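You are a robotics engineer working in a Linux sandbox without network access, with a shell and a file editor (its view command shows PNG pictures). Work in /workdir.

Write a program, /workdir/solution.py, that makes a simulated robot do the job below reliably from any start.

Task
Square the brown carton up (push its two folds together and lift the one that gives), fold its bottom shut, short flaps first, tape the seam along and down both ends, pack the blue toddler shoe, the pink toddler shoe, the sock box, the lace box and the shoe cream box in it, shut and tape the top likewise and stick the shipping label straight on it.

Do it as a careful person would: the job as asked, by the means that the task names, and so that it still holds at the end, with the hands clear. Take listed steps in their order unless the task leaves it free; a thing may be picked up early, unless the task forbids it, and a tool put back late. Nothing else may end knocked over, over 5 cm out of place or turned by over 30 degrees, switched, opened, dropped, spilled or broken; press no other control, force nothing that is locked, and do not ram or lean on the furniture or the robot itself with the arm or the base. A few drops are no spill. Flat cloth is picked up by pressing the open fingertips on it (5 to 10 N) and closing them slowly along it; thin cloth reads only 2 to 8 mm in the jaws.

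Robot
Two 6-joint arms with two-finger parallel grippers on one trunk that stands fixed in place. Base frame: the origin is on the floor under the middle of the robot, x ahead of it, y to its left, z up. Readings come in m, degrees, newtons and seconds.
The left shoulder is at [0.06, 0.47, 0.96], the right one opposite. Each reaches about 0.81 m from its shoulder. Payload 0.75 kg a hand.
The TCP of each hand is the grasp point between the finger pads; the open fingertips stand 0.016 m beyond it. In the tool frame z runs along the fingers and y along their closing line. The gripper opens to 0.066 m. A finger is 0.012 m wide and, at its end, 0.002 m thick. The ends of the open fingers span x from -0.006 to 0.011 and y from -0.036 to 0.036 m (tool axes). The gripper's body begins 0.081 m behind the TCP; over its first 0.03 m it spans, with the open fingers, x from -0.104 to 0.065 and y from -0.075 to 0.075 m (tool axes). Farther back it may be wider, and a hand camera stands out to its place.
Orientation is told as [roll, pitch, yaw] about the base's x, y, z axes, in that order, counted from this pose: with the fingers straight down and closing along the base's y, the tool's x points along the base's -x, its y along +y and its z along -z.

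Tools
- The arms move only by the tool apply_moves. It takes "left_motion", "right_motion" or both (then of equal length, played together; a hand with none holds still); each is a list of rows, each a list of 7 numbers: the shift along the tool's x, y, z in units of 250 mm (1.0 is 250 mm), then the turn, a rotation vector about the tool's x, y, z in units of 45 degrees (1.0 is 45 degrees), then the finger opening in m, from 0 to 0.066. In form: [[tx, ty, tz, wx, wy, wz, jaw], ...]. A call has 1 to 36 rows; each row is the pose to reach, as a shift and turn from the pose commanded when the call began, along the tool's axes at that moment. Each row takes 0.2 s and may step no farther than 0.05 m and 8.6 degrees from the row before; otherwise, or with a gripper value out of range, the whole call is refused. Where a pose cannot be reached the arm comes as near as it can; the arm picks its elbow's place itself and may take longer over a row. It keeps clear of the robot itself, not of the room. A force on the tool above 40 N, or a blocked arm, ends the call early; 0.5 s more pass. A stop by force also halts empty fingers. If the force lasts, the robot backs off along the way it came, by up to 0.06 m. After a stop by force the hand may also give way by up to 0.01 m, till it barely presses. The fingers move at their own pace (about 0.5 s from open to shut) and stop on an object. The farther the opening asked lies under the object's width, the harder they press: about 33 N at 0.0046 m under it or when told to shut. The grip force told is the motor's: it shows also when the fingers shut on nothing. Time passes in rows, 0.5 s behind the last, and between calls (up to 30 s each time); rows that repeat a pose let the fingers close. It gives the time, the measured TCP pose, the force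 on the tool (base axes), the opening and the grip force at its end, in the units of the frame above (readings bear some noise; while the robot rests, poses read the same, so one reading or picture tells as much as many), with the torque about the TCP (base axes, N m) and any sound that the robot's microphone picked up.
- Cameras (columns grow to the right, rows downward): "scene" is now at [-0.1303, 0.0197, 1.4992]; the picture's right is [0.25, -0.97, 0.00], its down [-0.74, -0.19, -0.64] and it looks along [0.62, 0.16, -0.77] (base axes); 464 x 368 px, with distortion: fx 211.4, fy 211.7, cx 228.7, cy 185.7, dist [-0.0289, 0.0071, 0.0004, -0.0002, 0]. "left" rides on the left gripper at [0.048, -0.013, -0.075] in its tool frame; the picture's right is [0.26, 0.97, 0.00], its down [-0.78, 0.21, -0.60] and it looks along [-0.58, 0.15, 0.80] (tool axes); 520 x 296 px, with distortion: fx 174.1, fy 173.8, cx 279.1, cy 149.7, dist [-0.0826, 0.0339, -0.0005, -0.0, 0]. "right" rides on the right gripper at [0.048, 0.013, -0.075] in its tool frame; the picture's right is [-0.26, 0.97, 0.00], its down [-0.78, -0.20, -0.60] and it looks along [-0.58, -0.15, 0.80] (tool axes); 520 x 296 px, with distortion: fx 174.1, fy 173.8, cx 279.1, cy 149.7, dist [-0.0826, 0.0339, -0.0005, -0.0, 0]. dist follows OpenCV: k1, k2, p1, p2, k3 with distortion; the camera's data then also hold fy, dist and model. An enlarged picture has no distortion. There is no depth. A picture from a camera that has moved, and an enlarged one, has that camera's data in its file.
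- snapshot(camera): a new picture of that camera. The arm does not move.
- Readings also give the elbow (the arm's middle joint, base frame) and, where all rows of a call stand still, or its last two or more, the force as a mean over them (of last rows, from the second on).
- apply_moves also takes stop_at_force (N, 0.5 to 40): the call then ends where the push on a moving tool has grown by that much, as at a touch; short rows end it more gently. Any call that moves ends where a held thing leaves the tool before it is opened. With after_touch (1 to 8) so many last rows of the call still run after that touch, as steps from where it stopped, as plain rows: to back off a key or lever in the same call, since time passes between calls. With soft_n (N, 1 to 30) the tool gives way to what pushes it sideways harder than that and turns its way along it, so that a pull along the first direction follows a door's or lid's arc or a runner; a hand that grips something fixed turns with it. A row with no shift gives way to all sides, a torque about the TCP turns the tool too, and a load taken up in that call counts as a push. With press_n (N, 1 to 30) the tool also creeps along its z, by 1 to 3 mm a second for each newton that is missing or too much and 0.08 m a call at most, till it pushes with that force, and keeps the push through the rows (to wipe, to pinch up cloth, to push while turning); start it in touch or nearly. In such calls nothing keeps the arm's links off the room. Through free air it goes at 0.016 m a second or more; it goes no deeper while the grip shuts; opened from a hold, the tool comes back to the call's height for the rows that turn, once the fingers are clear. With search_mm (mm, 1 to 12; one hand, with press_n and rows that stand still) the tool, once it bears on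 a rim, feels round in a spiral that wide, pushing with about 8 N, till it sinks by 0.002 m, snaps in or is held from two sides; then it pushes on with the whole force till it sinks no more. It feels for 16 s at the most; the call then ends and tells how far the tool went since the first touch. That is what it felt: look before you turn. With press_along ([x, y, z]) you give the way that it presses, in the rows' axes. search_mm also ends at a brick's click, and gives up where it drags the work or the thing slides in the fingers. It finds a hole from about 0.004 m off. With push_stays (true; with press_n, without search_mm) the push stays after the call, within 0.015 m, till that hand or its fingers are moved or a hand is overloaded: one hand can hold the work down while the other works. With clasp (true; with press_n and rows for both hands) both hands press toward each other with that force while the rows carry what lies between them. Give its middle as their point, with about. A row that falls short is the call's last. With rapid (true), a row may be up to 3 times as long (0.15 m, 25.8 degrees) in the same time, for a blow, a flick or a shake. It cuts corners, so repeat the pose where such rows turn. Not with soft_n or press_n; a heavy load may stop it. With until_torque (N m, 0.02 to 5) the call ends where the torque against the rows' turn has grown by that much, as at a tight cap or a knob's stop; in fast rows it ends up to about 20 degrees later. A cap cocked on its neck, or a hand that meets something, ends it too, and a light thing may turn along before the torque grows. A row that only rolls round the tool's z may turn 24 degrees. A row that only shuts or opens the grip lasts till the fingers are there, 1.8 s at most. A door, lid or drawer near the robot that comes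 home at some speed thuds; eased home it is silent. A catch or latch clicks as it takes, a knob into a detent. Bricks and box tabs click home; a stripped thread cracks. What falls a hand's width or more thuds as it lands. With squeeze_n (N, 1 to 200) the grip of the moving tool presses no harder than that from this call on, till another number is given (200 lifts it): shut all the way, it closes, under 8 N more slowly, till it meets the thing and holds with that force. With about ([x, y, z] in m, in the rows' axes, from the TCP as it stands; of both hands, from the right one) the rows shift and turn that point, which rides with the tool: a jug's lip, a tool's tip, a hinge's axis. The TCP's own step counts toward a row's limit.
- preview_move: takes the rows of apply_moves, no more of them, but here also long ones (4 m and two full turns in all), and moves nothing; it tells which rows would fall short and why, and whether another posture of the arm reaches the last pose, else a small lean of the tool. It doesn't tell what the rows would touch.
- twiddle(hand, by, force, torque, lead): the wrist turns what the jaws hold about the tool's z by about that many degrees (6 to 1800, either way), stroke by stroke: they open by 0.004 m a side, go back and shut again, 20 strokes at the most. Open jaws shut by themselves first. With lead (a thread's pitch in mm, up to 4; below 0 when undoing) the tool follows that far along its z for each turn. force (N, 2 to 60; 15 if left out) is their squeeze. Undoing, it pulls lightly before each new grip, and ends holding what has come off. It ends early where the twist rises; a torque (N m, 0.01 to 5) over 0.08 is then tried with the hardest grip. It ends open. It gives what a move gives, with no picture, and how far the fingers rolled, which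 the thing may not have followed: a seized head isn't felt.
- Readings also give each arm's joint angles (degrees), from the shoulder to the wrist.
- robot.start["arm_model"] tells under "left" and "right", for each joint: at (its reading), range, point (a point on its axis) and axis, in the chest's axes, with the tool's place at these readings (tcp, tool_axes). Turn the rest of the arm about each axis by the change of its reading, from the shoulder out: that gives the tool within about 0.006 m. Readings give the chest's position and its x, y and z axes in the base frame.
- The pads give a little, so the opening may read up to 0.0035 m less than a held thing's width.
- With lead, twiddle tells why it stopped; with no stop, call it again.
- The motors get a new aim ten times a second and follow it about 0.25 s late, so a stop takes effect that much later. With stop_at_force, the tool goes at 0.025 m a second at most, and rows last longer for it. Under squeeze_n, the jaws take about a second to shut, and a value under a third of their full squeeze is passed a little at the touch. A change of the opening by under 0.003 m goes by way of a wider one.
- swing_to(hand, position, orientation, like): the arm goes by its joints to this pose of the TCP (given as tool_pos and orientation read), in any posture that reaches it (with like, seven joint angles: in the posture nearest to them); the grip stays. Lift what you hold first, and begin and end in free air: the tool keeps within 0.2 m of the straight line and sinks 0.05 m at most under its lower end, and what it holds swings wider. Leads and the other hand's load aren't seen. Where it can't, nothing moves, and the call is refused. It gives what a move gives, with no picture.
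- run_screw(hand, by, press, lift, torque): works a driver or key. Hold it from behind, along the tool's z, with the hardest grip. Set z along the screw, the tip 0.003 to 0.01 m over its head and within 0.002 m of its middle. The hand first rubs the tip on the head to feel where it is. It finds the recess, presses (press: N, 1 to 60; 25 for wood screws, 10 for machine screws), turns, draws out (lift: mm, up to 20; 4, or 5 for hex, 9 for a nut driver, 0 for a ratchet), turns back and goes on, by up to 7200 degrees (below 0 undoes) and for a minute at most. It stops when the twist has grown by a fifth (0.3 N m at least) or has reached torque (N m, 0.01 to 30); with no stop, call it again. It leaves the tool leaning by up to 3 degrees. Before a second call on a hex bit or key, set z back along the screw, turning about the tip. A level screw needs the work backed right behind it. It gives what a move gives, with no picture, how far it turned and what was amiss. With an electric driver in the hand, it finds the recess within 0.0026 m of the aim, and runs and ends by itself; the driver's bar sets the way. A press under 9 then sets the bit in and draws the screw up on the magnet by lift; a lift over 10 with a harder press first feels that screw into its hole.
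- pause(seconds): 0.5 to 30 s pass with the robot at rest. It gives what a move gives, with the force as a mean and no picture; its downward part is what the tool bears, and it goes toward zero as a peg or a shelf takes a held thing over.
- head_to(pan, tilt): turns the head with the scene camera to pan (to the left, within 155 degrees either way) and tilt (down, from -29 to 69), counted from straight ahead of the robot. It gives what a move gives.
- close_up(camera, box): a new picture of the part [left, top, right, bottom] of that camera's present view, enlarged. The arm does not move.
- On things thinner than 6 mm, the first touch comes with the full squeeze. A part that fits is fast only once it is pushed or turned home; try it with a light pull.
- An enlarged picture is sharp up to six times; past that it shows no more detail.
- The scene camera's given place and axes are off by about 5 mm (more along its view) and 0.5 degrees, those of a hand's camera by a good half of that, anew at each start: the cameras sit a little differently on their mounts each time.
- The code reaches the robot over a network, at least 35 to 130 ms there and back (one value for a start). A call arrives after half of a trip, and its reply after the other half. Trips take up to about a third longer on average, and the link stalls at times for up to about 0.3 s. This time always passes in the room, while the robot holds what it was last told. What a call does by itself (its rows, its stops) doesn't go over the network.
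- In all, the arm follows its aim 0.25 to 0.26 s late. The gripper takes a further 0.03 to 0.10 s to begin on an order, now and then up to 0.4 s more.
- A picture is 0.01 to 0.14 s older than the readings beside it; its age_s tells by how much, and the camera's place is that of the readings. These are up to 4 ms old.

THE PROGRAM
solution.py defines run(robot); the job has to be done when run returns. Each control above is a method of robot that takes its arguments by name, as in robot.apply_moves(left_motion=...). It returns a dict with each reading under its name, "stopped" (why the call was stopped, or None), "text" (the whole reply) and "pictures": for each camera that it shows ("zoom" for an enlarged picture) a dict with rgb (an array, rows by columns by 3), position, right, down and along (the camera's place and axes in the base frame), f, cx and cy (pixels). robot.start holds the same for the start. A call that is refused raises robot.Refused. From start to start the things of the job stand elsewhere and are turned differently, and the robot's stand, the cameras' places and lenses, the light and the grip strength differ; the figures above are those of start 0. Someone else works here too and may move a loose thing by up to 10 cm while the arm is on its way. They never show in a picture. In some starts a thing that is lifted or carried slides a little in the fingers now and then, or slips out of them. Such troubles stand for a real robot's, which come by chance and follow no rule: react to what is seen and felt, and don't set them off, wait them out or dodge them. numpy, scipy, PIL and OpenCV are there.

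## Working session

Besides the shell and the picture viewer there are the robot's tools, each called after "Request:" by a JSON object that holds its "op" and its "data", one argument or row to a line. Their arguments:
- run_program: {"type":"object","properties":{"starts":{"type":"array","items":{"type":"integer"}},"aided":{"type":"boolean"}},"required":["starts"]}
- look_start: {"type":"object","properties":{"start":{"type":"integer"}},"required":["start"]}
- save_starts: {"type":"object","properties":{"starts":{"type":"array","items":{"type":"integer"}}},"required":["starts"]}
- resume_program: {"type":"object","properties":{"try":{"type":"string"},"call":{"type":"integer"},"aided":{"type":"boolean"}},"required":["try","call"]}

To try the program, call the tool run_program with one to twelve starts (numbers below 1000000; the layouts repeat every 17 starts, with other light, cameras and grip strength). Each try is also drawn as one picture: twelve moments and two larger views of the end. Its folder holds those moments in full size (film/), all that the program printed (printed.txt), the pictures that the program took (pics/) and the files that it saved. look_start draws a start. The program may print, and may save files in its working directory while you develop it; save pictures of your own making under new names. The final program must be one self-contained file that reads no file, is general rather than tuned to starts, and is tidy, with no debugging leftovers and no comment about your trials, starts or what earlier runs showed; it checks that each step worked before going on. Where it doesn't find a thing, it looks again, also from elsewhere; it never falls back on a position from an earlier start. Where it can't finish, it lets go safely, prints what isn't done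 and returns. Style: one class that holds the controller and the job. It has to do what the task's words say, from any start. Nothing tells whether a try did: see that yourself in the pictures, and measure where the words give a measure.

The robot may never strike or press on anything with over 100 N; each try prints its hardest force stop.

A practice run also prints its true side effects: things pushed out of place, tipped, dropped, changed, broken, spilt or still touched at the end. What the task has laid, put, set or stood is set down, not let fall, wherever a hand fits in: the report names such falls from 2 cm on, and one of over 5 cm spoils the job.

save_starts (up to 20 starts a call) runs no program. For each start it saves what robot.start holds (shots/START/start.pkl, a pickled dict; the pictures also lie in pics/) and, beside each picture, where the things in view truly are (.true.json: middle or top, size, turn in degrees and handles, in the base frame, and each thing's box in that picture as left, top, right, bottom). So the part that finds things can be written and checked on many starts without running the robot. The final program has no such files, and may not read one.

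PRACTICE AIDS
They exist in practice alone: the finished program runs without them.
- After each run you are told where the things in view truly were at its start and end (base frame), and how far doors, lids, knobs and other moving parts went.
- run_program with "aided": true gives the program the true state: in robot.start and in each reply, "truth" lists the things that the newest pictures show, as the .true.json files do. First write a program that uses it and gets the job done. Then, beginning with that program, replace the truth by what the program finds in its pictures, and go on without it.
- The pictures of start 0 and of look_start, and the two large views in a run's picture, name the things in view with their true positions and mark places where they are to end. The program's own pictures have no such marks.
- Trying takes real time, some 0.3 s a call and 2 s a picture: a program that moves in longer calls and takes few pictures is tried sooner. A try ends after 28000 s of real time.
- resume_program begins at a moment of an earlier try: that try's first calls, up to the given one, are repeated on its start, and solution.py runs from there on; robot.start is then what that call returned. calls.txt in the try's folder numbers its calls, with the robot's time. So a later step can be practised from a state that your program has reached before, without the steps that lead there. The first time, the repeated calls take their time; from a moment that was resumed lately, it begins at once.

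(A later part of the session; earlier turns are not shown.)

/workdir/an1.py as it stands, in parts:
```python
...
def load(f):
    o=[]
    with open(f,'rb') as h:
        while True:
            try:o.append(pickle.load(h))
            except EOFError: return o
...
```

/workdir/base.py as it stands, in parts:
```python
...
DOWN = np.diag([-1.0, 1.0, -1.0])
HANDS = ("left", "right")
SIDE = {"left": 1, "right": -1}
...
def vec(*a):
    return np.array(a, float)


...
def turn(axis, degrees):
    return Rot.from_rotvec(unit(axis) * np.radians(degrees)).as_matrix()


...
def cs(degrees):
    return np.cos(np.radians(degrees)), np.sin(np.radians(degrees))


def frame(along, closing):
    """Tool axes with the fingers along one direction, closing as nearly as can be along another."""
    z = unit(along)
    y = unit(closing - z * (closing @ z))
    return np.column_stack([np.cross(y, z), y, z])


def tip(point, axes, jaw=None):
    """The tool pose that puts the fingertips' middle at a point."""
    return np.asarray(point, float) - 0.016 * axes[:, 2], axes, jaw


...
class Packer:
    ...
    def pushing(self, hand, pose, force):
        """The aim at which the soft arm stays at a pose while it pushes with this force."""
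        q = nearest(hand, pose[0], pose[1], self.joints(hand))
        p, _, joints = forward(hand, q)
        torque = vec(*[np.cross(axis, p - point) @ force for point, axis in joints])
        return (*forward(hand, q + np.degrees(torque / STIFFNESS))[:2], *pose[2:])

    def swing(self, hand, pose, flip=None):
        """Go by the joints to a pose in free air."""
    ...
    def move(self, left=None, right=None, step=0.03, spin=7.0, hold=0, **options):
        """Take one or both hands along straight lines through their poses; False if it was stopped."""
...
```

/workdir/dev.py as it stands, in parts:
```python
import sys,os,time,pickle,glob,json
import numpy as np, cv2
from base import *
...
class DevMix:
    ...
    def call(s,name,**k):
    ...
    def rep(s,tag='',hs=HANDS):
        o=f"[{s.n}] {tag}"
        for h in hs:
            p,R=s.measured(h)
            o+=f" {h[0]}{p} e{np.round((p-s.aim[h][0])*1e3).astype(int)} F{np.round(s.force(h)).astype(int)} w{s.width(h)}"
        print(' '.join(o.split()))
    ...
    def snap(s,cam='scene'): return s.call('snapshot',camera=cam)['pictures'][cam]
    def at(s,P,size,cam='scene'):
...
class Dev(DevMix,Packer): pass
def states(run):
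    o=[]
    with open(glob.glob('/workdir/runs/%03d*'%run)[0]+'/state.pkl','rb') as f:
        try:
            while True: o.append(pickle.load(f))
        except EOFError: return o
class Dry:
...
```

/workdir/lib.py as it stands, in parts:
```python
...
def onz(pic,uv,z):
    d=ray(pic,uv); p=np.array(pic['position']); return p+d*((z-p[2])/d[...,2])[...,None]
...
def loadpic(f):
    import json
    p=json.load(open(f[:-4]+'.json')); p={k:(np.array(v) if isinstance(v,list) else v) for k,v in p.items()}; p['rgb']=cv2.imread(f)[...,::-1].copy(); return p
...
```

View /workdir/pics/a.png

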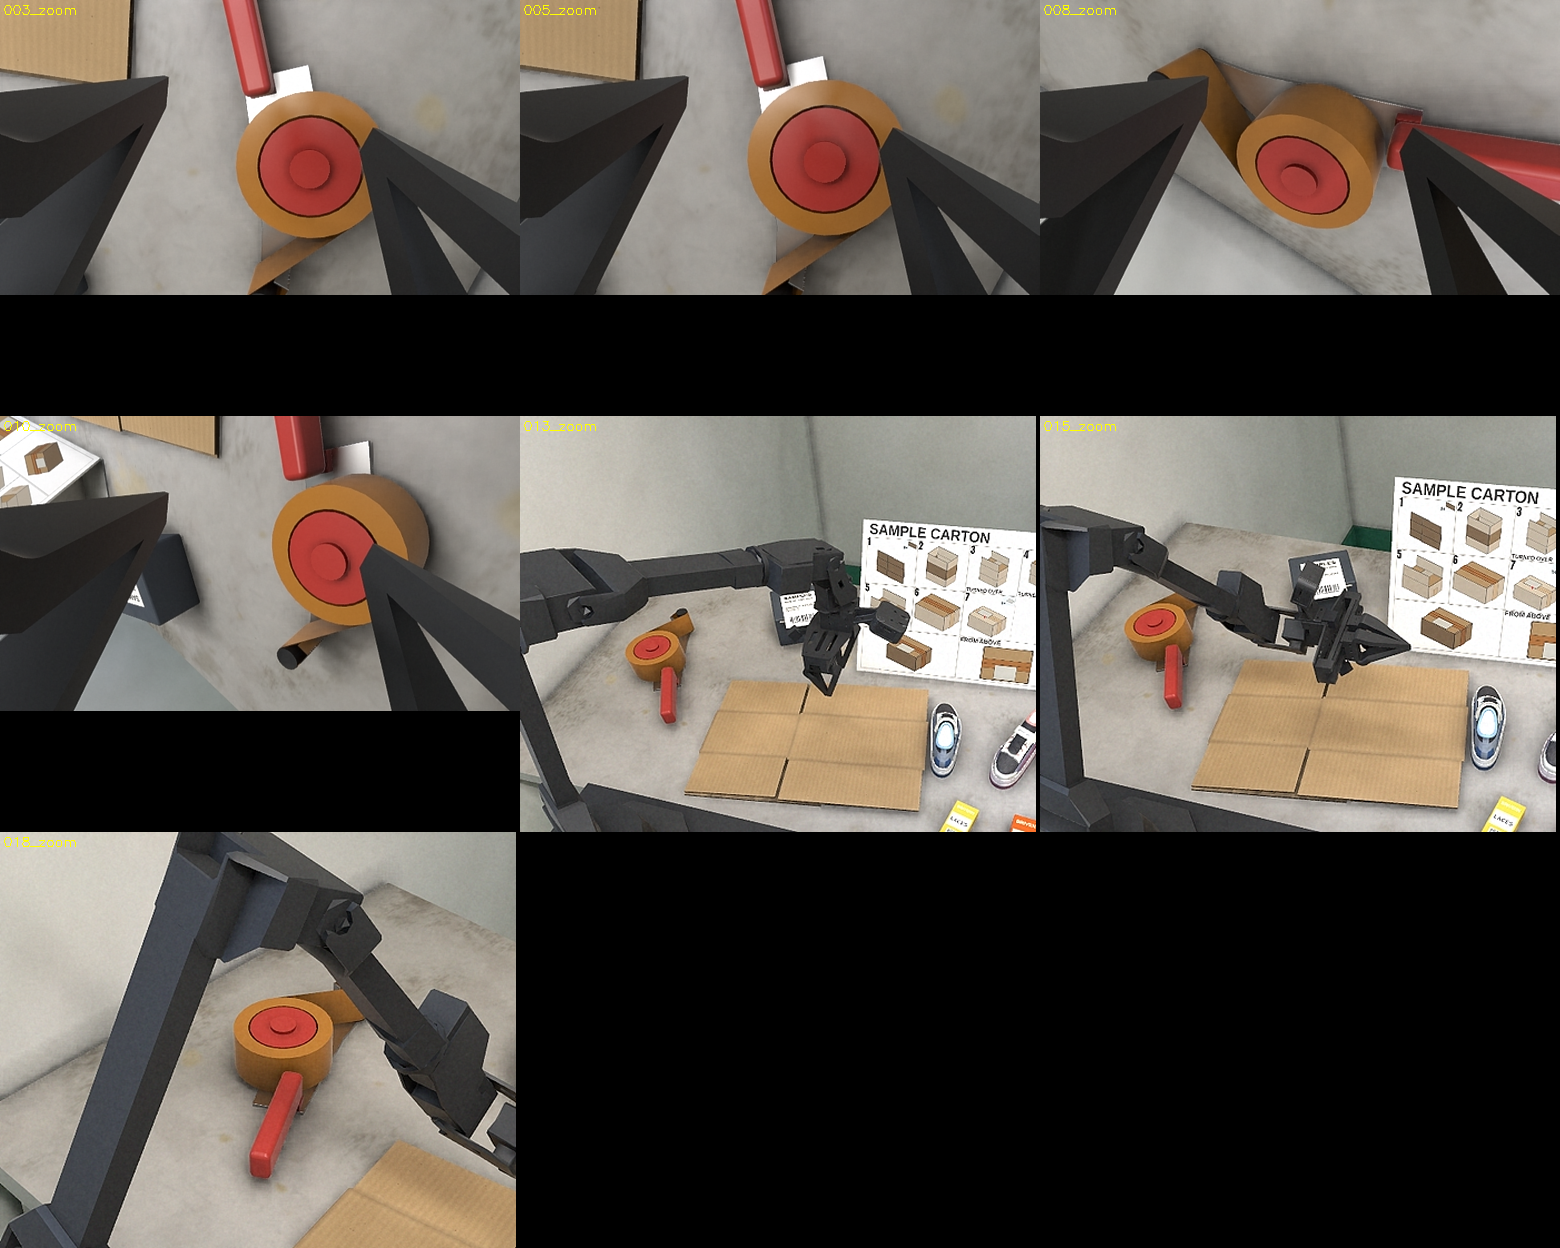

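View /workdir/pics/b.png

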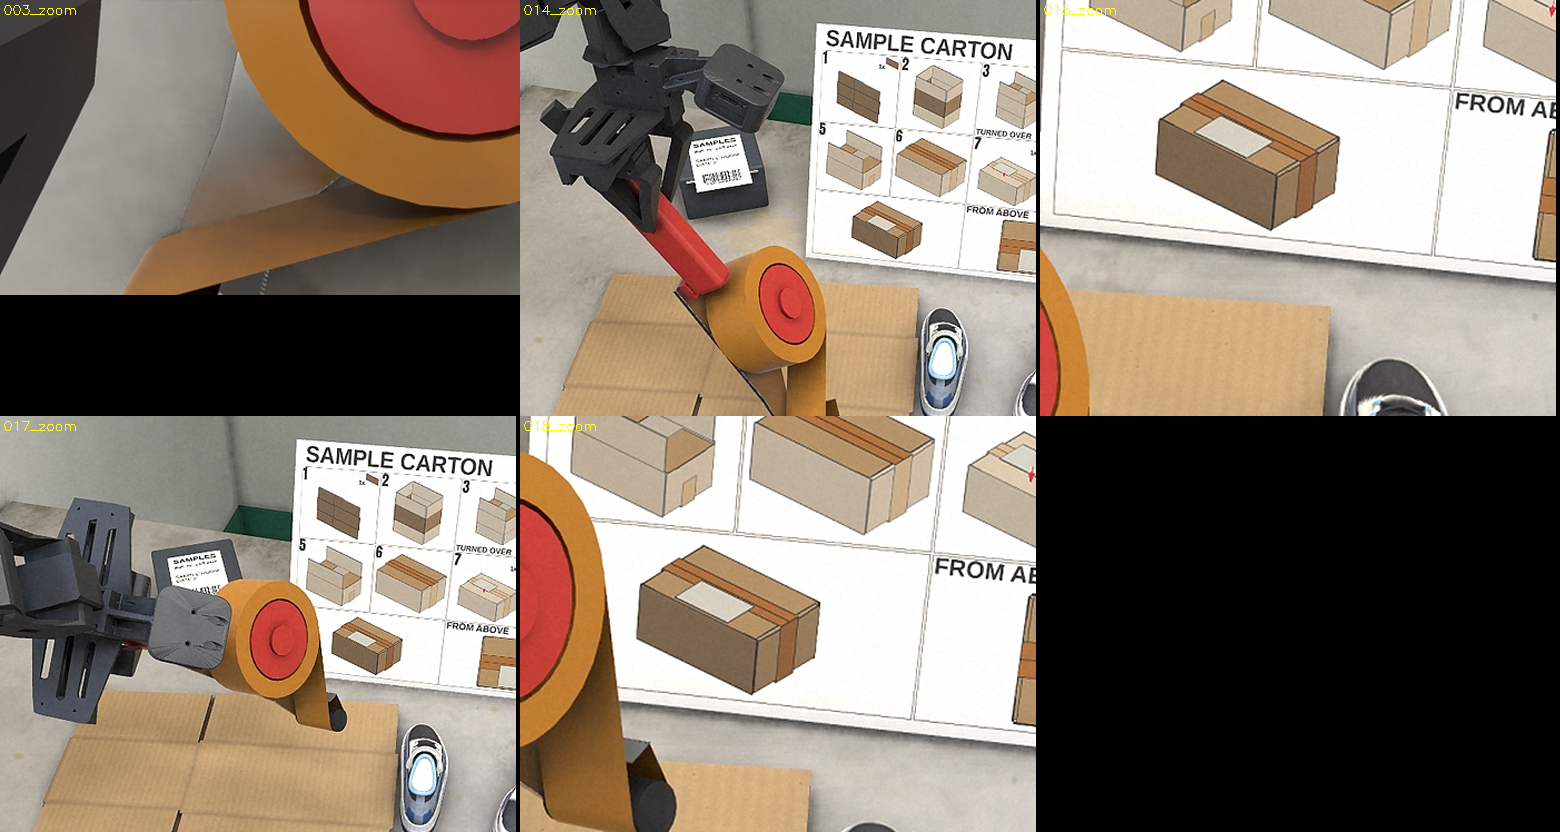

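```bash
cd /workdir; cat > solution.py <<'E'
import sys
sys.path.insert(0,'/workdir')
from dev import *
def run(robot):
    b=Dev(robot)
    b.move(left=(vec(0.25,0.6,1.05),DOWN))
    b.call('head_to',pan=30,tilt=42)
    G=vec(0.47,0.42,0.77)
    b.at(G,0.45)
    g=b.truth.get('red tape gun',dict(centre=[0.46,0.41,0.769],yaw=0)); print(g)
    G=vec(*g['centre']); A=turn(Z,g['yaw']); N=G+A@vec(0.13,-0.04,0)
    b.at(N,0.2)
    R=frame(vec(0.75,0,-0.65),-Y)
    b.swing('left',(N+vec(0.02,0,0.12),R))
    for p in (vec(0.02,0,0.12),vec(0.12,0.06,0.08),vec(0.12,-0.08,0.08),vec(-0.06,0.02,0.2)):
        b.move(left=(N+p,R)); b.snap('left'); b.at(N,0.16,'left')
if __name__=='__main__': run(Dry())
E
python3 solution.py
```

```text
{'centre': [0.46, 0.41, 0.769], 'yaw': 0}
  swing l [ 14  24 104 -75  10 -95]
```

Request:
{"op": "run_program", "data": {
  "starts": [14],
  "aided": true
}}

```text
start 14: the program ran to its end; ended at 19 s after 18 calls; force stops 2, the hardest at 40 N; side effects: none; picture: runs/019_start14/film.png
truly, at the start (base frame, m): blue toddler shoe middle [0.444, -0.457, 0.781], turned 1.0 degrees; brown carton inside top [0.405, 0.13, 0.828], turned -90.0 degrees; pink toddler shoe middle [0.594, -0.331, 0.781], turned -108.0 degrees; sock box middle [0.459, -0.301, 0.756], turned 68.0 degrees; lace box middle [0.327, -0.352, 0.752], turned -81.0 degrees; shoe cream box middle [0.485, -0.392, 0.757], turned -89.0 degrees; shipping label middle [0.685, 0.235, 0.815], turned -90.0 degrees; brown carton back bottom flap middle [0.356, -0.04, 0.752], turned to 0.0 degrees (shut 90.0, open 0.0); brown carton front bottom flap middle [0.356, 0.13, 0.742], turned to 0.0 degrees (shut 90.0, open 0.0); brown carton right wall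 middle [0.455, -0.08, 0.745], turned to 2.0 degrees (shut 90.0, open 0.0); brown carton right bottom flap middle [0.36, -0.08, 0.745], turned to -0.0 degrees (shut 90.0, open 0.0); brown carton left bottom flap middle [0.36, 0.17, 0.749], turned to 0.0 degrees (shut 90.0, open 0.0); brown carton back wall middle [0.455, -0.04, 0.752], turned to 178.0 degrees (shut 90.0, open 0.0); brown carton left wall middle [0.455, 0.17, 0.749], turned to 2.0 degrees (shut 90.0, open 0.0); brown carton back top flap middle [0.554, -0.04, 0.752], turned to 0.0 degrees (shut 90.0, open 0.0); brown carton front top flap middle [0.554, 0.13, 0.742], turned to 0.0 degrees (shut 90.0, open 0.0)
truly, at the end (base frame, m): brown carton middle [0.455, 0.13, 0.742], turned -90.0 degrees; blue toddler shoe middle [0.444, -0.457, 0.781], turned 1.0 degrees; brown carton inside top [0.405, 0.13, 0.828], turned -90.0 degrees; pink toddler shoe middle [0.594, -0.331, 0.781], turned -108.0 degrees; sock box middle [0.459, -0.301, 0.756], turned 68.0 degrees; lace box middle [0.327, -0.352, 0.752], turned -81.0 degrees; shoe cream box middle [0.485, -0.392, 0.757], turned -89.0 degrees; shipping label middle [0.685, 0.235, 0.815], turned -90.0 degrees; red tape gun middle [0.474, 0.409, 0.769], turned 10.0 degrees; label feeder middle [0.711, 0.235, 0.777], turned -90.0 degrees; brown carton right wall middle [0.455, -0.08, 0.745], turned to 2.0 degrees (shut 90.0, open 0.0); brown carton right bottom flap middle [0.36, -0.08, 0.745], turned to -0.0 degrees (shut 90.0, open 0.0); brown carton left top flap middle [0.55, 0.17, 0.749], turned to 0.0 degrees (shut 90.0, open 0.0); brown carton back wall middle [0.455, -0.04, 0.752], turned to 178.0 degrees (shut 90.0, open 0.0); brown carton back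 bottom flap middle [0.356, -0.04, 0.752], turned to 0.0 degrees (shut 90.0, open 0.0); brown carton left wall middle [0.455, 0.17, 0.749], turned to 2.0 degrees (shut 90.0, open 0.0)
truly, parts that move: brown carton back bottom flap turns from 90 (shut) to 0 (open) degrees: 0 at the start, 0 to 0 on the way, 0 at the end; brown carton front bottom flap turns from 90 (shut) to 0 (open) degrees: 0 at the start, 0 to 0 on the way, 0 at the end; brown carton right wall turns from 90 (shut) to 0 (open) degrees: 2 at the start, 2 to 2 on the way, 2 at the end; brown carton right bottom flap turns from 90 (shut) to 0 (open) degrees: -0 at the start, -0 to -0 on the way, -0 at the end; brown carton left bottom flap turns from 90 (shut) to 0 (open) degrees: 0 at the start, 0 to 0 on the way, 0 at the end; brown carton back wall turns from 90 (shut) to 0 (open) degrees: 178 at the start, 178 to 178 on the way, 178 at the end; brown carton left wall turns from 90 (shut) to 0 (open) degrees: 2 at the start, 2 to 2 on the way, 2 at the end; brown carton back top flap turns from 90 (shut) to 0 (open) degrees: 0 at the start, 0 to 0 on the way, 0 at the end
STOP 1 stopped in row 19 (left hand): the force on the tool passed its limit at 40 N (the reading
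{'name': 'red tape gun', 'centre': [0.474, 0.409, 0.769], 'size': [0.307, 0.125, 0.058], 'yaw': 10.0, 'tilt': 0, 'foot_top_z': [0.74, 0.798], 'handles': [[0.385, 0.376, 0.769]]}
STOP 6 stopped (left hand): the force on the tool passed its limit at 40 N (the readings are from
```

```bash
cd /workdir; python3 mont.py - 3 520 'g:pics/*zoom.png'
```

```text
/workdir/runs/019_start14 6 (832, 1560, 3)
```

View /workdir/pics/a.png

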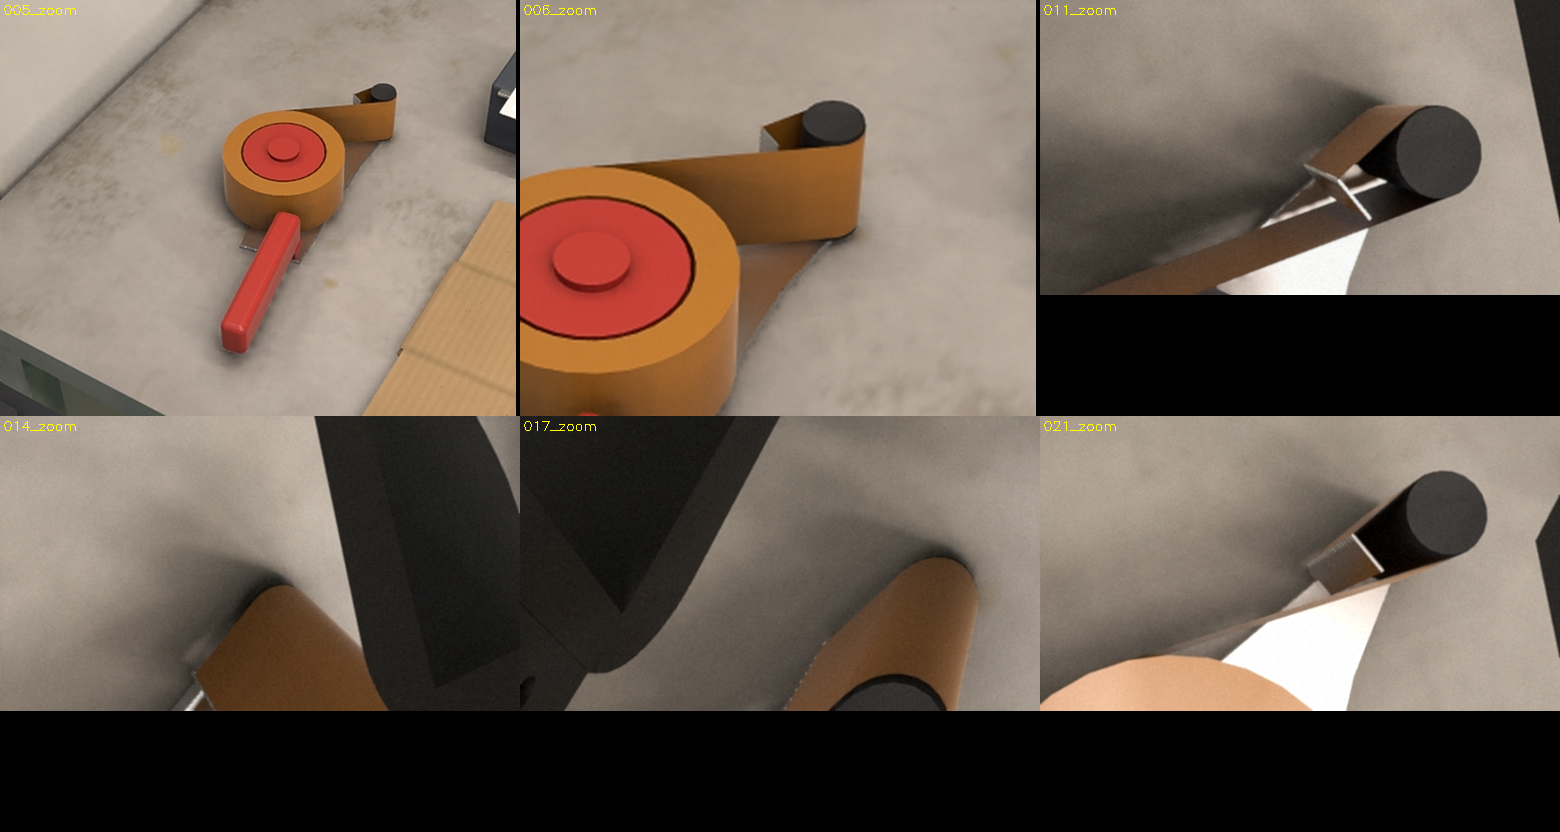

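```bash
cd /workdir; cat runs/019*/calls.txt | cut -c1-260 | head -8; python3 -c "
from dev import *
S=states(19)
for t,d,r in S[:4]: print(t,r['text'][:420].replace('\n',' | ')); print(r['left_joint angles'],r['left_tool_pos'])
s=pickle.load(open('shots/14/start.pkl','rb')); print(s['left_tool_pos'],s['left_orientation'],s['left_joint angles'])
"; python3 mont.py - 4 380 film
```

```text
1 4.6 s apply_moves
2 6.1 s head_to
3 6.2 s snapshot
4 6.3 s close_up
5 6.4 s close_up
6 7.6 s swing_to
7 13.0 s apply_moves
8 13.1 s snapshot
4.6 time_s: 4.6 | left_tool_pos: [0.2493, 0.5737, 1.0458] | left_orientation: [-2.3, 0.8, -1.0] | left_wrist_force: [1.1, -1.4, 1.7] | left_wrist_torque: [0.14, 0.0, -0.01] | left_gripper_width: 0.0659 | left_finger_force: 0.0 | left_joint angles: [-30.1, -26.0, 0.0, 118.0, 1.5, 89.9, -31.2] | left_elbow: [-0.0069, 0.431, 1.256] | right_tool_pos: [0.4128, -0.2721, 1.0164] | right_orientation: [-0.7, 1.0, 0.1] | right_wrist_force: [-0.6, 0.3, 
[-30.1, -26.0, 0.0, 118.0, 1.5, 89.9, -31.2] [0.2493, 0.5737, 1.0458]
6.1 time_s: 6.1 | left_tool_pos: [0.2493, 0.5739, 1.0456] | left_orientation: [-2.1, 0.8, -1.0] | left_wrist_force: [-1.4, -1.7, 1.2] | left_wrist_torque: [0.31, -0.17, 0.07] | left_gripper_width: 0.0659 | left_finger_force: 0.0 | left_joint angles: [-30.1, -26.0, 0.0, 118.0, 1.4, 89.8, -31.1] | left_elbow: [-0.0069, 0.431, 1.256] | right_tool_pos: [0.4128, -0.2721, 1.0165] | right_orientation: [-0.7, 1.0, 0.1] | right_wrist_force: [-0.2, -0.
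[-30.1, -26.0, 0.0, 118.0, 1.4, 89.8, -31.1] [0.2493, 0.5739, 1.0456]
7.6 time_s: 7.6 | left_tool_pos: [0.2817, 0.5801, 1.0341] | left_orientation: [2.9, 0.8, -13.8] | left_wrist_force: [4.0, -2.7, -0.7] | left_wrist_torque: [0.23, 0.13, -0.14] | left_gripper_width: 0.0659 | left_finger_force: 0.1 | left_joint angles: [-24.2, -21.6, 0.0, 116.9, -2.8, 83.7, -37.8] | left_elbow: [0.0099, 0.447, 1.2609] | right_tool_pos: [0.4128, -0.2721, 1.0165] | right_orientation: [-0.7, 1.0, 0.1] | right_wrist_force: [0.1, -0.
[-24.2, -21.6, 0.0, 116.9, -2.8, 83.7, -37.8] [0.2817, 0.5801, 1.0341]
13.0 time_s: 13.0 | left_tool_pos: [0.6277, 0.4242, 0.8951] | left_orientation: [0.8, 48.7, -173.5] | left_wrist_force: [-4.6, -0.1, 1.5] | left_wrist_torque: [0.02, 0.01, 0.05] | left_gripper_width: 0.0659 | left_finger_force: 0.1 | left_joint angles: [8.2, 25.3, 0.0, 101.4, -62.2, 11.5, -108.6] | left_elbow: [0.2401, 0.4441, 1.2059] | right_tool_pos: [0.4128, -0.2721, 1.0165] | right_orientation: [-0.7, 1.0, 0.1] | right_wrist_force: [-0.4, 
[8.2, 25.3, 0.0, 101.4, -62.2, 11.5, -108.6] [0.6277, 0.4242, 0.8951]
[0.2848, 0.0515, 1.0627] [1.1, 0.7, -0.3] [61.7, 26.2, 0.0, 52.4, 0.1, 102.8, 61.4]
/workdir/runs/019_start14 12 (714, 1520, 3)
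```

View /workdir/pics/a.png

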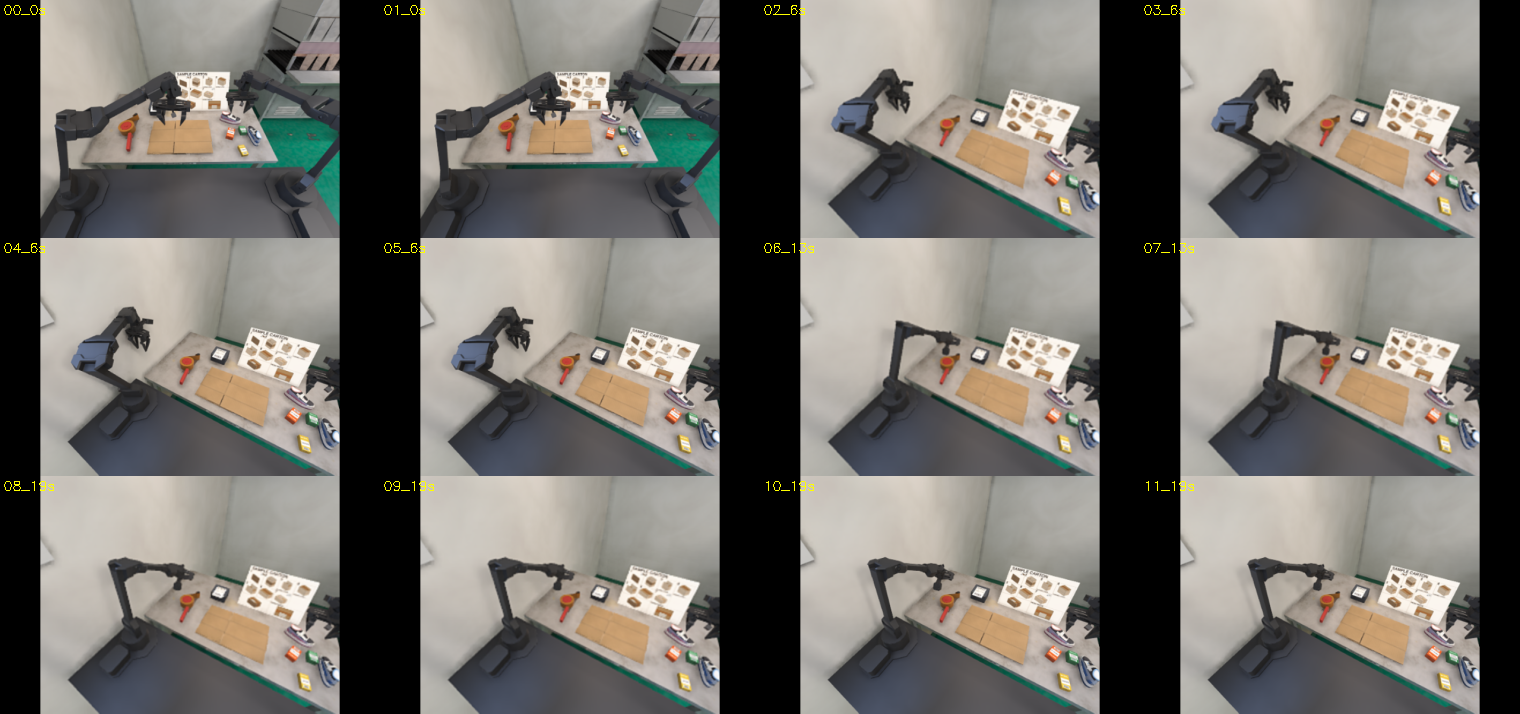

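```bash
cd /workdir; python3 -c "
from dev import *
import inspect,lib
print(inspect.getsource(lib.loadpic),inspect.getsource(lib.onz))
G=vec(0.474,0.409,0.769);A=turn(Z,10)
s=416/368
p=loadpic('runs/019_start14/pics/005_zoom.png')
for n,(u,v,z) in dict(hub=(283,148,0.798),roller=(383,92,0.796),blade=(354,95,0.796),rollL=(223,150,0.794),rollR=(345,155,0.794),hend=(235,325,0.786),hfront=(288,214,0.786),hendL=(222,322,0.784),hendR=(247,328,0.784),plateL=(240,246,0.742),plateR=(299,262,0.742)).items():
    print(n,A.T@(onz(p,u/s,v/s,z)-G))
p=loadpic('runs/019_start14/pics/011_zoom.png')
c=onz(p,1438-1040,153,0.796)
for n,(u,v) in dict(rollerT=(1438,106),rollerB=(1438,199),rollerR=(1481,153),blade=(1342,181),bladeroot=(1371,219)).items(): print(n,1000*A.T@(onz(p,u-1040,v,0.796)-c))
print(A.T@(c-G))
p=loadpic('runs/019_start14/pics/021_zoom.png')
c=onz(p,1447-1040,513-416,0.796)
for n,(u,v) in dict(rollerT=(1447,471),rollerR=(1487,513),blade=(1354,535),bladeroot=(1383,572)).items(): print(n,1000*A.T@(onz(p,u-1040,v-416,0.796)-c))
print(A.T@(c-G))
"
```

```text
def loadpic(f):
    import json
    p=json.load(open(f[:-4]+'.json')); p={k:(np.array(v) if isinstance(v,list) else v) for k,v in p.items()}; p['rgb']=cv2.imread(f)[...,::-1].copy(); return p
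 def onz(pic,uv,z):
    d=ray(pic,uv); p=np.array(pic['position']); return p+d*((z-p[2])/d[...,2])[...,None]
Traceback (most recent call last):
  File "<string>", line 9, in <module>
    print(n,A.T@(onz(p,u/s,v/s,z)-G))
                 ~~~^^^^^^^^^^^^^
TypeError: onz() takes 3 positional arguments but 4 were given
```

```bash
cd /workdir; python3 -c "
from dev import *
G=vec(0.474,0.409,0.769);A=turn(Z,10)
o=lambda p,u,v,z:onz(p,vec(u,v),z)
s=416/368
p=loadpic('runs/019_start14/pics/005_zoom.png')
for n,(u,v,z) in dict(hub=(283,148,0.798),roller=(383,92,0.796),blade=(354,95,0.796),rollL=(223,150,0.794),rollR=(345,155,0.794),hend=(235,325,0.786),hfront=(288,214,0.786),hendL=(222,322,0.784),hendR=(247,328,0.784),plateL=(240,246,0.742),plateR=(299,262,0.742)).items():
    print(n,A.T@(o(p,u/s,v/s,z)-G))
p=loadpic('runs/019_start14/pics/011_zoom.png')
c=o(p,1438-1040,153,0.796)
for n,(u,v) in dict(rollerT=(1438,106),rollerB=(1438,199),rollerR=(1481,153),blade=(1342,181),bladeroot=(1371,219)).items(): print(n,1000*A.T@(o(p,u-1040,v,0.796)-c))
print(A.T@(c-G))
p=loadpic('runs/019_start14/pics/021_zoom.png')
c=o(p,1447-1040,513-416,0.796)
for n,(u,v) in dict(rollerT=(1447,471),rollerR=(1487,513),blade=(1354,535),bladeroot=(1383,572)).items(): print(n,1000*A.T@(o(p,u-1040,v-416,0.796)-c))
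print(A.T@(c-G))
"
```

```text
hub [0.051 0.017 0.029]
roller [ 0.156 -0.043  0.027]
blade [ 0.143 -0.019  0.027]
rollL [0.035 0.067 0.025]
rollR [ 0.066 -0.036  0.025]
hend [-0.135 -0.014  0.017]
hfront [-0.011 -0.011  0.017]
hendL [-0.134 -0.002  0.015]
hendR [-0.133 -0.023  0.015]
plateL [-0.022  0.03  -0.027]
plateR [-0.021 -0.025 -0.027]
rollerT [12.861  0.762  0.   ]
rollerB [-12.261  -0.727   0.   ]
rollerR [  1.183 -12.806   0.   ]
blade [-9.798 26.758  0.   ]
bladeroot [-18.896  17.928   0.   ]
[ 0.134 -0.074  0.027]
rollerT [12.866  0.786  0.   ]
rollerR [  1.992 -12.56    0.   ]
blade [-10.981  27.789   0.   ]
bladeroot [-20.521  18.318   0.   ]
[ 0.145 -0.075  0.027]
```

```bash
cd /workdir
cat > solution.py <<'E'
import sys
sys.path.insert(0,'/workdir')
from dev import *
def clasp(b,c,yaw,roll,pitch,half,F=0):
    o={}; A=turn(Z,yaw)
    R=A@turn(Y,roll)@frame(vec(0,cs(pitch)[0],-cs(pitch)[1]),-X)
    o['right']=tip(c-A@Y*(half+0.006*cs(pitch)[1]),R,0.06)
    o['left']=tip(c+A@Y*(half+0.003),A@frame(vec(0,-cs(25)[0],-cs(25)[1]),X),0)
    if F:
        for h,g in SIDE.items(): o[h]=b.pushing(h,o[h],-F*g*A@Y)
    return o
def both(L): return {h:[o[h] for o in L] for h in HANDS}
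def run(robot):
    b=Dev(robot)
    C=vec(0.4,0.10,0.87)
    def see(t): b.at(C,0.65); b.tc(t); b.rep()
    see('start')
    c=vec(0.476,0.084,0.835)
    o=clasp(b,c+0.12*Z,-2,0,30,0.17)
    for h in HANDS: b.swing(h,o[h],flip=False)
    b.move(**clasp(b,c,-2,0,30,0.15))
    b.move(**clasp(b,c,-2,0,30,0.1285,10),step=0.01); see('clasp')
    D=vec(0.37,0.1,0.93)
    b.move(**both([clasp(b,c+0.04*Z,-2,0,30,0.1285,10)]+[clasp(b,c+(D-c)*(0.6+0.4*t),0,90*t,30*(1-t),0.1285,10) for t in np.linspace(0,1,8)]),step=0.02,spin=5); see('turned')
    D[2]=0.885
    b.move(**clasp(b,D,0,90,0,0.1285,10),step=0.01); see('down')
    b.move(**clasp(b,D,0,90,0,0.16),step=0.01); see('free')
    b.move(**clasp(b,D+0.13*Z,0,0,45,0.17)); see('up')
if __name__=='__main__': run(Dry())
E
python3 solution.py
```

```text
no truth
[2] l[0.285 0.051 1.063] e[0 0 0] F[ 0 -1 0] w0.0659 r[ 0.413 -0.272 1.016] e[0 0 0] F[-1 1 0] w0.0659
  swing l [   2   24   98   68   76 -120]
  swing r [  25   25   92   71   53 -104]
no truth
[9] l[0.467 0.204 0.844] e[0 0 0] F[ 0 -1 0] w0.0 r[ 0.449 -0.037 0.848] e[0 0 0] F[-1 1 0] w0.06
no truth
[11] l[0.361 0.232 0.939] e[0 0 0] F[ 0 -1 0] w0.0 r[ 0.353 -0.031 0.932] e[0 0 0] F[-1 1 0] w0.06
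no truth
[13] l[0.361 0.232 0.894] e[0 0 0] F[ 0 -1 0] w0.0 r[ 0.353 -0.03 0.887] e[0 0 0] F[-1 1 0] w0.06
no truth
[15] l[0.37 0.278 0.892] e[0 0 0] F[ 0 -1 0] w0.0 r[ 0.37 -0.076 0.885] e[0 0 0] F[-1 1 0] w0.06
no truth
[17] l[0.37 0.288 1.022] e[0 0 0] F[ 0 -1 0] w0.0 r[ 0.37 -0.086 1.026] e[0 0 0] F[-1 1 0] w0.06/workdir/dev.py:90: RuntimeWarning: Mean of empty slice.
  R=Rot.align_vectors(B-B.mean(0),A-A.mean(0))[0].as_matrix(); p=B.mean(0)-R@A.mean(0)
numpy/_core/_methods.py:144: RuntimeWarning: invalid value encountered in scalar divide
  ret = ret.dtype.type(ret / rcount)
```

Request:
{"op": "resume_program", "data": {
  "try": "015_start14",
  "call": 39,
  "aided": true
}}

```text
start 14: the program ran to its end; ended at 87 s after 17 calls; force stops 0; side effects: none; picture: runs/020_start14/film.png
truly, at the start (base frame, m): blue toddler shoe middle [0.444, -0.457, 0.781], turned 1.0 degrees; brown carton inside top [0.405, 0.13, 0.828], turned -90.0 degrees; pink toddler shoe middle [0.594, -0.331, 0.781], turned -108.0 degrees; sock box middle [0.459, -0.301, 0.756], turned 68.0 degrees; lace box middle [0.327, -0.352, 0.752], turned -81.0 degrees; shoe cream box middle [0.485, -0.392, 0.757], turned -89.0 degrees; shipping label middle [0.685, 0.235, 0.815], turned -90.0 degrees; brown carton back bottom flap middle [0.356, -0.04, 0.752], turned to 0.0 degrees (shut 90.0, open 0.0); brown carton front bottom flap middle [0.356, 0.13, 0.742], turned to 0.0 degrees (shut 90.0, open 0.0); brown carton right wall middle [0.455, -0.08, 0.745], turned to 2.0 degrees (shut 90.0, open 0.0); brown carton right bottom flap middle [0.36, -0.08, 0.745], turned to -0.0 degrees (shut 90.0, open 0.0); brown carton left bottom flap middle [0.36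, 0.17, 0.749], turned to 0.0 degrees (shut 90.0, open 0.0); brown carton back wall middle [0.455, -0.04, 0.752], turned to 178.0 degrees (shut 90.0, open 0.0); brown carton left wall middle [0.455, 0.17, 0.749], turned to 2.0 degrees (shut 90.0, open 0.0); brown carton back top flap middle [0.554, -0.04, 0.752], turned to 0.0 degrees (shut 90.0, open 0.0); brown carton front top flap middle [0.554, 0.13, 0.742], turned to 0.0 degrees (shut 90.0, open 0.0)
truly, at the end (base frame, m): brown carton middle [0.385, 0.144, 0.742], turned -94.0 degrees; blue toddler shoe middle [0.444, -0.457, 0.781], turned 1.0 degrees; pink toddler shoe middle [0.594, -0.331, 0.781], turned -108.0 degrees; sock box middle [0.459, -0.301, 0.756], turned 68.0 degrees; lace box middle [0.327, -0.352, 0.752], turned -81.0 degrees; shoe cream box middle [0.485, -0.392, 0.757], turned -89.0 degrees; shipping label middle [0.685, 0.235, 0.815], turned -90.0 degrees; brown carton back wall middle [0.381, 0.073, 0.9], turned to 114.7 degrees (shut 90.0, open 0.0); brown carton right wall middle [0.376, -0.018, 0.82], turned to 65.3 degrees (shut 90.0, open 0.0); brown carton left wall middle [0.391, 0.235, 0.822], turned to 65.3 degrees (shut 90.0, open 0.0); brown carton back bottom flap middle [0.283, 0.079, 0.9], turned to 0.0 degrees (shut 90.0, open 0.0); brown carton back top flap middle [0.48, 0.067, 0.9], turned to 0.0 degrees (shut 90.0, open 0.0); brown carton right bottom flap middle [0.281, -0.011, 0.82], turned to 1.1 degrees (shut 90.0, open 0.0); brown carton right top flap middle [0.47, -0.024, 0.82], turned to -0.0 degrees (shut 90.0, open 0.0); brown carton left bottom flap middle [0.296, 0.241, 0.822], turned to 0.0 degrees (shut 90.0, open 0.0); brown carton left top flap middle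 [0.486, 0.229, 0.822], turned to 0.3 degrees (shut 90.0, open 0.0)
truly, parts that move: brown carton back bottom flap turns from 90 (shut) to 0 (open) degrees: 0 at the start, 0 to 0 on the way, 0 at the end; brown carton front bottom flap turns from 90 (shut) to 0 (open) degrees: 0 at the start, 0 to 0 on the way, 0 at the end; brown carton right wall turns from 90 (shut) to 0 (open) degrees: 2 at the start, 2 to 84.1 on the way, 65.3 at the end; brown carton right bottom flap turns from 90 (shut) to 0 (open) degrees: -0 at the start, -0 to 1.5 on the way, 1.1 at the end; brown carton left bottom flap turns from 90 (shut) to 0 (open) degrees: 0 at the start, 0 to 0 on the way, 0 at the end; brown carton back wall turns from 90 (shut) to 0 (open) degrees: 178 at the start, 95.9 to 178 on the way, 114.7 at the end; brown carton left wall turns from 90 (shut) to 0 (open) degrees: 2 at the start, 2 to 84.1 on the way, 65.3 at the end; brown carton back top flap turns from 90 (shut) to 0 (open) degrees: 0 at the start, 0 to 0 on the way, 0 at the end
[2] start c[0.473 0.084 0.828] yaw-2 ax[ 1.   -0.03 -0.  ] bw=96 lw=84 rbf=2 rw=84
[2] l[0.418 0.343 0.853] e[0 0 0] F[ 1 0 -1] w0.0 r[ 0.416 -0.255 0.853] e[0 0 0] F[-1 0 1] w0.05
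[9] clasp c[0.47  0.087 0.836] yaw-3 ax[ 1.   -0.05  0.04] bw=119 ftf=1 lw=61 rbf=1 rw=61
[9] l[0.471 0.218 0.838] e[ 4 14 -6] F[2 2 0] w0.0 r[ 0.455 -0.05 0.834] e[ 5 -13 -14] F[-4 -6 1] w0.0601
[11] turned c[0.384 0.126 0.826] yaw-4 ax[ 1.   -0.07  0.  ] bw=103 lw=77 rbf=1 rw=77
[11] l[0.36 0.233 0.93 ] e[-1 1 -9] F[ 3 -2 -3] w0.0 r[ 0.354 -0.032 0.915] e[ 1 -1 -17] F[ 3 2 -3] w0.0601
[13] down c[0.383 0.118 0.825] yaw-4 ax[ 1.   -0.07 -0.  ] bw=108 lw=72 rbf=1 rw=72
[13] l[0.362 0.227 0.903] e[ 1 -5 10] F[-1 -3 16] w0.0 r[ 0.351 -0.034 0.879] e[-2 -4 -8] F[-3 -4 4] w0.0598
[15] free c[0.383 0.108 0.821] yaw-3 ax[ 1.   -0.06  0.  ] bw=115 lw=65 rbf=1 rw=65
[15] l[0.368 0.277 0.889] e[-2 0 -3] F[ 0 -1 1] w0.0 r[ 0.366 -0.075 0.87 ] e[ -4 1 -15] F[ 2 1 -4] w0.0601
[17] up c[0.383 0.108 0.821] yaw-3 ax[ 1.   -0.06  0.  ] bw=115 lw=65 rbf=1 rw=65
[17] l[0.366 0.287 1.01 ] e[ -4 -1 -12] F[-1 -1 -2] w0.0 r[ 0.369 -0.088 1.007] e[ -1 -2 -19] F[ 0 1 -2] w0.0601
```

```bash
cd /workdir; python3 mont.py - 3 400 'g:pics/*zoom.png'
```

```text
/workdir/runs/020_start14 6 (640, 1200, 3)
```

View /workdir/pics/a.png

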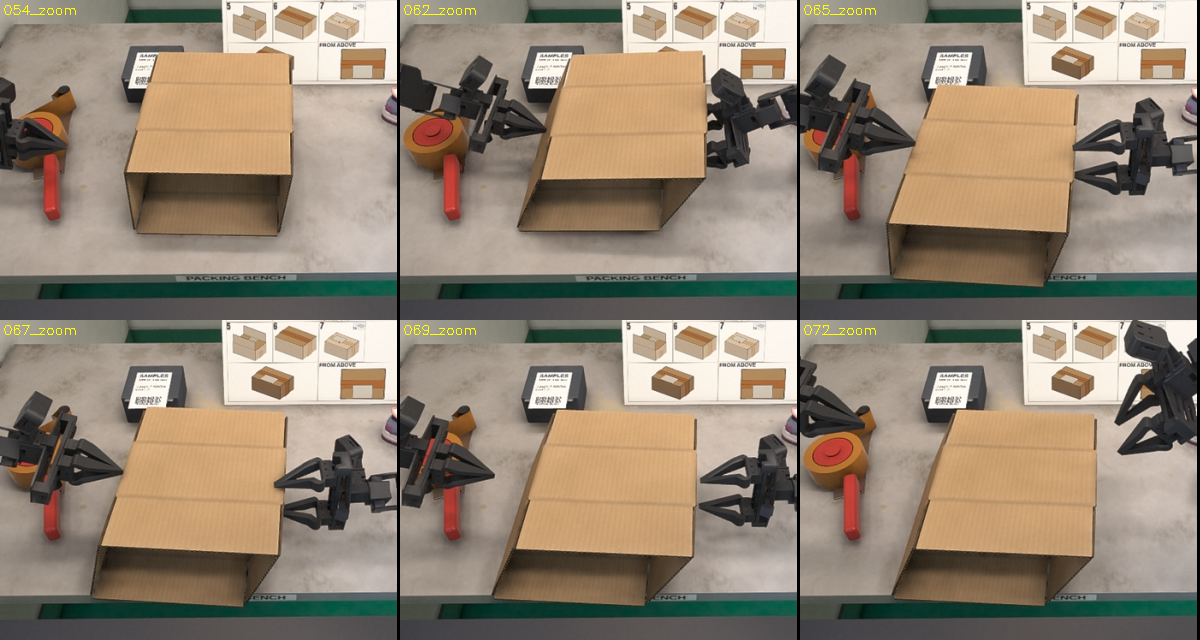

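```bash
cd /workdir
sed -i 's/^import numpy as np, cv2/import numpy as np, cv2, warnings; warnings.simplefilter("ignore")/' dev.py
cat > solution.py <<'E'
import sys
sys.path.insert(0,'/workdir')
from dev import *
def pinch(c,A,out,jaw,lean=25):
    # A: columns: toward top, toward left, up when lying
    R=A@frame(vec(cs(lean)[0],0,-cs(lean)[1]),Y)
    return {h:(c+A@vec(-out,g*0.127,0),R,jaw) for h,g in SIDE.items()}
def both(L): return {h:[o[h] for o in L] for h in HANDS}
def run(robot):
    b=Dev(robot)
    C=vec(0.4,0.10,0.9)
    def see(t): b.at(C,0.65); b.tc(t); b.rep()
    c=vec(0.473,0.084,0.835); A=turn(Z,-2)
    b.move(**{h:(b.aim[h][0]+0.15*Z,b.aim[h][1]) for h in HANDS})
    o=pinch(c+0.15*Z,A,0.2,0.05)
    for h in HANDS: b.swing(h,o[h],flip=False)
    b.move(**pinch(c,A,0.18,0.05))
    b.move(**pinch(c,A,0.11,0.05),step=0.015)
    b.move(**pinch(c,A,0.11,0)); see('pinch')
    D=vec(0.37,0.08,0.92)
    b.move(**both([pinch(c+(D-c)*t+Z*(0.06*np.sin(np.pi*t)+0.015),turn(Y,90*t),0.11,0) for t in np.linspace(0,1,10)]),step=0.02,spin=5); see('turned')
    D[2]=0.885
    b.move(**pinch(D,turn(Y,90),0.11,0),step=0.01); see('down')
    b.move(**pinch(D,turn(Y,90),0.11,0.05)); see('free')
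    b.move(**pinch(D,turn(Y,90),0.19,0.05,0)); see('up')
if __name__=='__main__': run(Dry(14,states(15)[-1][2]))
E
python3 solution.py
```

```text
Traceback (most recent call last):
  File "/workdir/solution.py", line 26, in <module>
    if __name__=='__main__': run(Dry(14,states(15)[-1][2]))
                                        ~~~~~~^^^^
  File "/workdir/dev.py", line 48, in states
    with open(glob.glob('/workdir/runs/%03d*'%run)[0]+'/state.pkl','rb') as f:
         ~~~~^^^^^^^^^^^^^^^^^^^^^^^^^^^^^^^^^^^^^^^^^^^^^^^^^^^^^^^^^^^
FileNotFoundError: [Errno 2] No such file or directory: '/workdir/runs/015_start14/state.pkl'
```

```bash
cd /workdir; sed -i 's/states(15)\[-1\]/states(20)[0]/' solution.py; python3 solution.py
```

```text
  swing l [ 81  -7 138 -76  66 125]
  swing r [ 86  23  94 -68  77 115]
[10] pinch c[0.473 0.084 0.828] yaw-2 ax[ 1.   -0.03 -0.  ] bw=96 lw=84 rbf=2 rw=84
[10] l[0.367 0.215 0.835] e[0 0 0] F[ 1 0 -1] w0.0 r[ 0.359 -0.039 0.835] e[0 0 0] F[0 1 1] w0.0Traceback (most recent call last):
  File "/workdir/solution.py", line 26, in <module>
    if __name__=='__main__': run(Dry(14,states(20)[0][2]))
                             ~~~^^^^^^^^^^^^^^^^^^^^^^^^^^
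  File "/workdir/solution.py", line 21, in run
    b.move(**both([pinch(c+(D-c)*t+Z*(0.06*np.sin(np.pi*t)+0.015),turn(Y,90*t),0.11,0) for t in np.linspace(0,1,10)]),step=0.02,spin=5); see('turned')
    ~~~~~~^^^^^^^^^^^^^^^^^^^^^^^^^^^^^^^^^^^^^^^^^^^^^^^^^^^^^^^^^^^^^^^^^^^^^^^^^^^^^^^^^^^^^^^^^^^^^^^^^^^^^^^^^^^^^^^^^^^^^^^^^^^^^
  File "/workdir/base.py", line 161, in move
    raise Failure(f"the {h} arm cannot follow its way at {np.round(p, 3)} {np.round(before)} {q}")
base.Failure: the right arm cannot follow its way at [ 0.355 -0.046  1.058] [ 55.  38.  34.  -0. 108.  55.] None
```

```bash
cd /workdir; cat > lay.py <<'E'
import json,glob,cv2,numpy as np
def truth(s):
    T={}
    for f in glob.glob(f'/workdir/shots/{s}/pics/*true.json'):
        d=json.load(open(f))
        for t in (d if isinstance(d,list) else d.get('things',d)): T[t['name']]=t
    return T
if __name__=='__main__':
    ims=[]
    for s in range(17):
        T=truth(s); im=np.full((230,390,3),255,np.uint8)
        px=lambda p:(int((0.8-p[1])*270),int((0.95-p[0])*270))
        def rect(c,a,b,yaw,col,off=0):
            u=np.array([np.cos(np.radians(yaw)),np.sin(np.radians(yaw))]); v=np.array([-u[1],u[0]]); c=np.array(c[:2])+off*u
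            cv2.polylines(im,[np.array([px(c+i*a/2*u+j*b/2*v) for i,j in((1,1),(1,-1),(-1,-1),(-1,1))])],True,col,1)
        for y in np.arange(-0.6,0.8,0.2): cv2.line(im,px((0.1,y)),px((0.95,y)),(150,)*3 if abs(y)<0.01 else (230,)*3)
        for x in (0.2,0.4,0.6,0.8): cv2.line(im,px((x,-0.7)),px((x,0.8)),(230,)*3)
        for n,col in (('blue toddler shoe',(255,0,0)),('pink toddler shoe',(255,0,255)),('sock box',(0,100,255)),('lace box',(0,180,180)),('shoe cream box',(0,150,0)),('shipping label',(0,0,0))):
            if n in T: t=T[n]; rect(t['centre'],*t['size'][:2],t['yaw'],col)
        t=T['brown carton inside']; rect(np.array(t['top'])+[0.05,0,0],0.42,0.28,t['yaw'],(0,70,140),0.085)
        cv2.putText(im,str(s),(3,14),0,0.5,(0,0,0)); im[:,-1]=0; im[-1]=0; ims.append(im)
    ims+= [ims[0]*0]*3
    cv2.imwrite('pics/a.png',np.vstack([np.hstack(ims[i:i+4]) for i in range(0,20,4)]))
E
python3 lay.py
```

```text
(no output)
```

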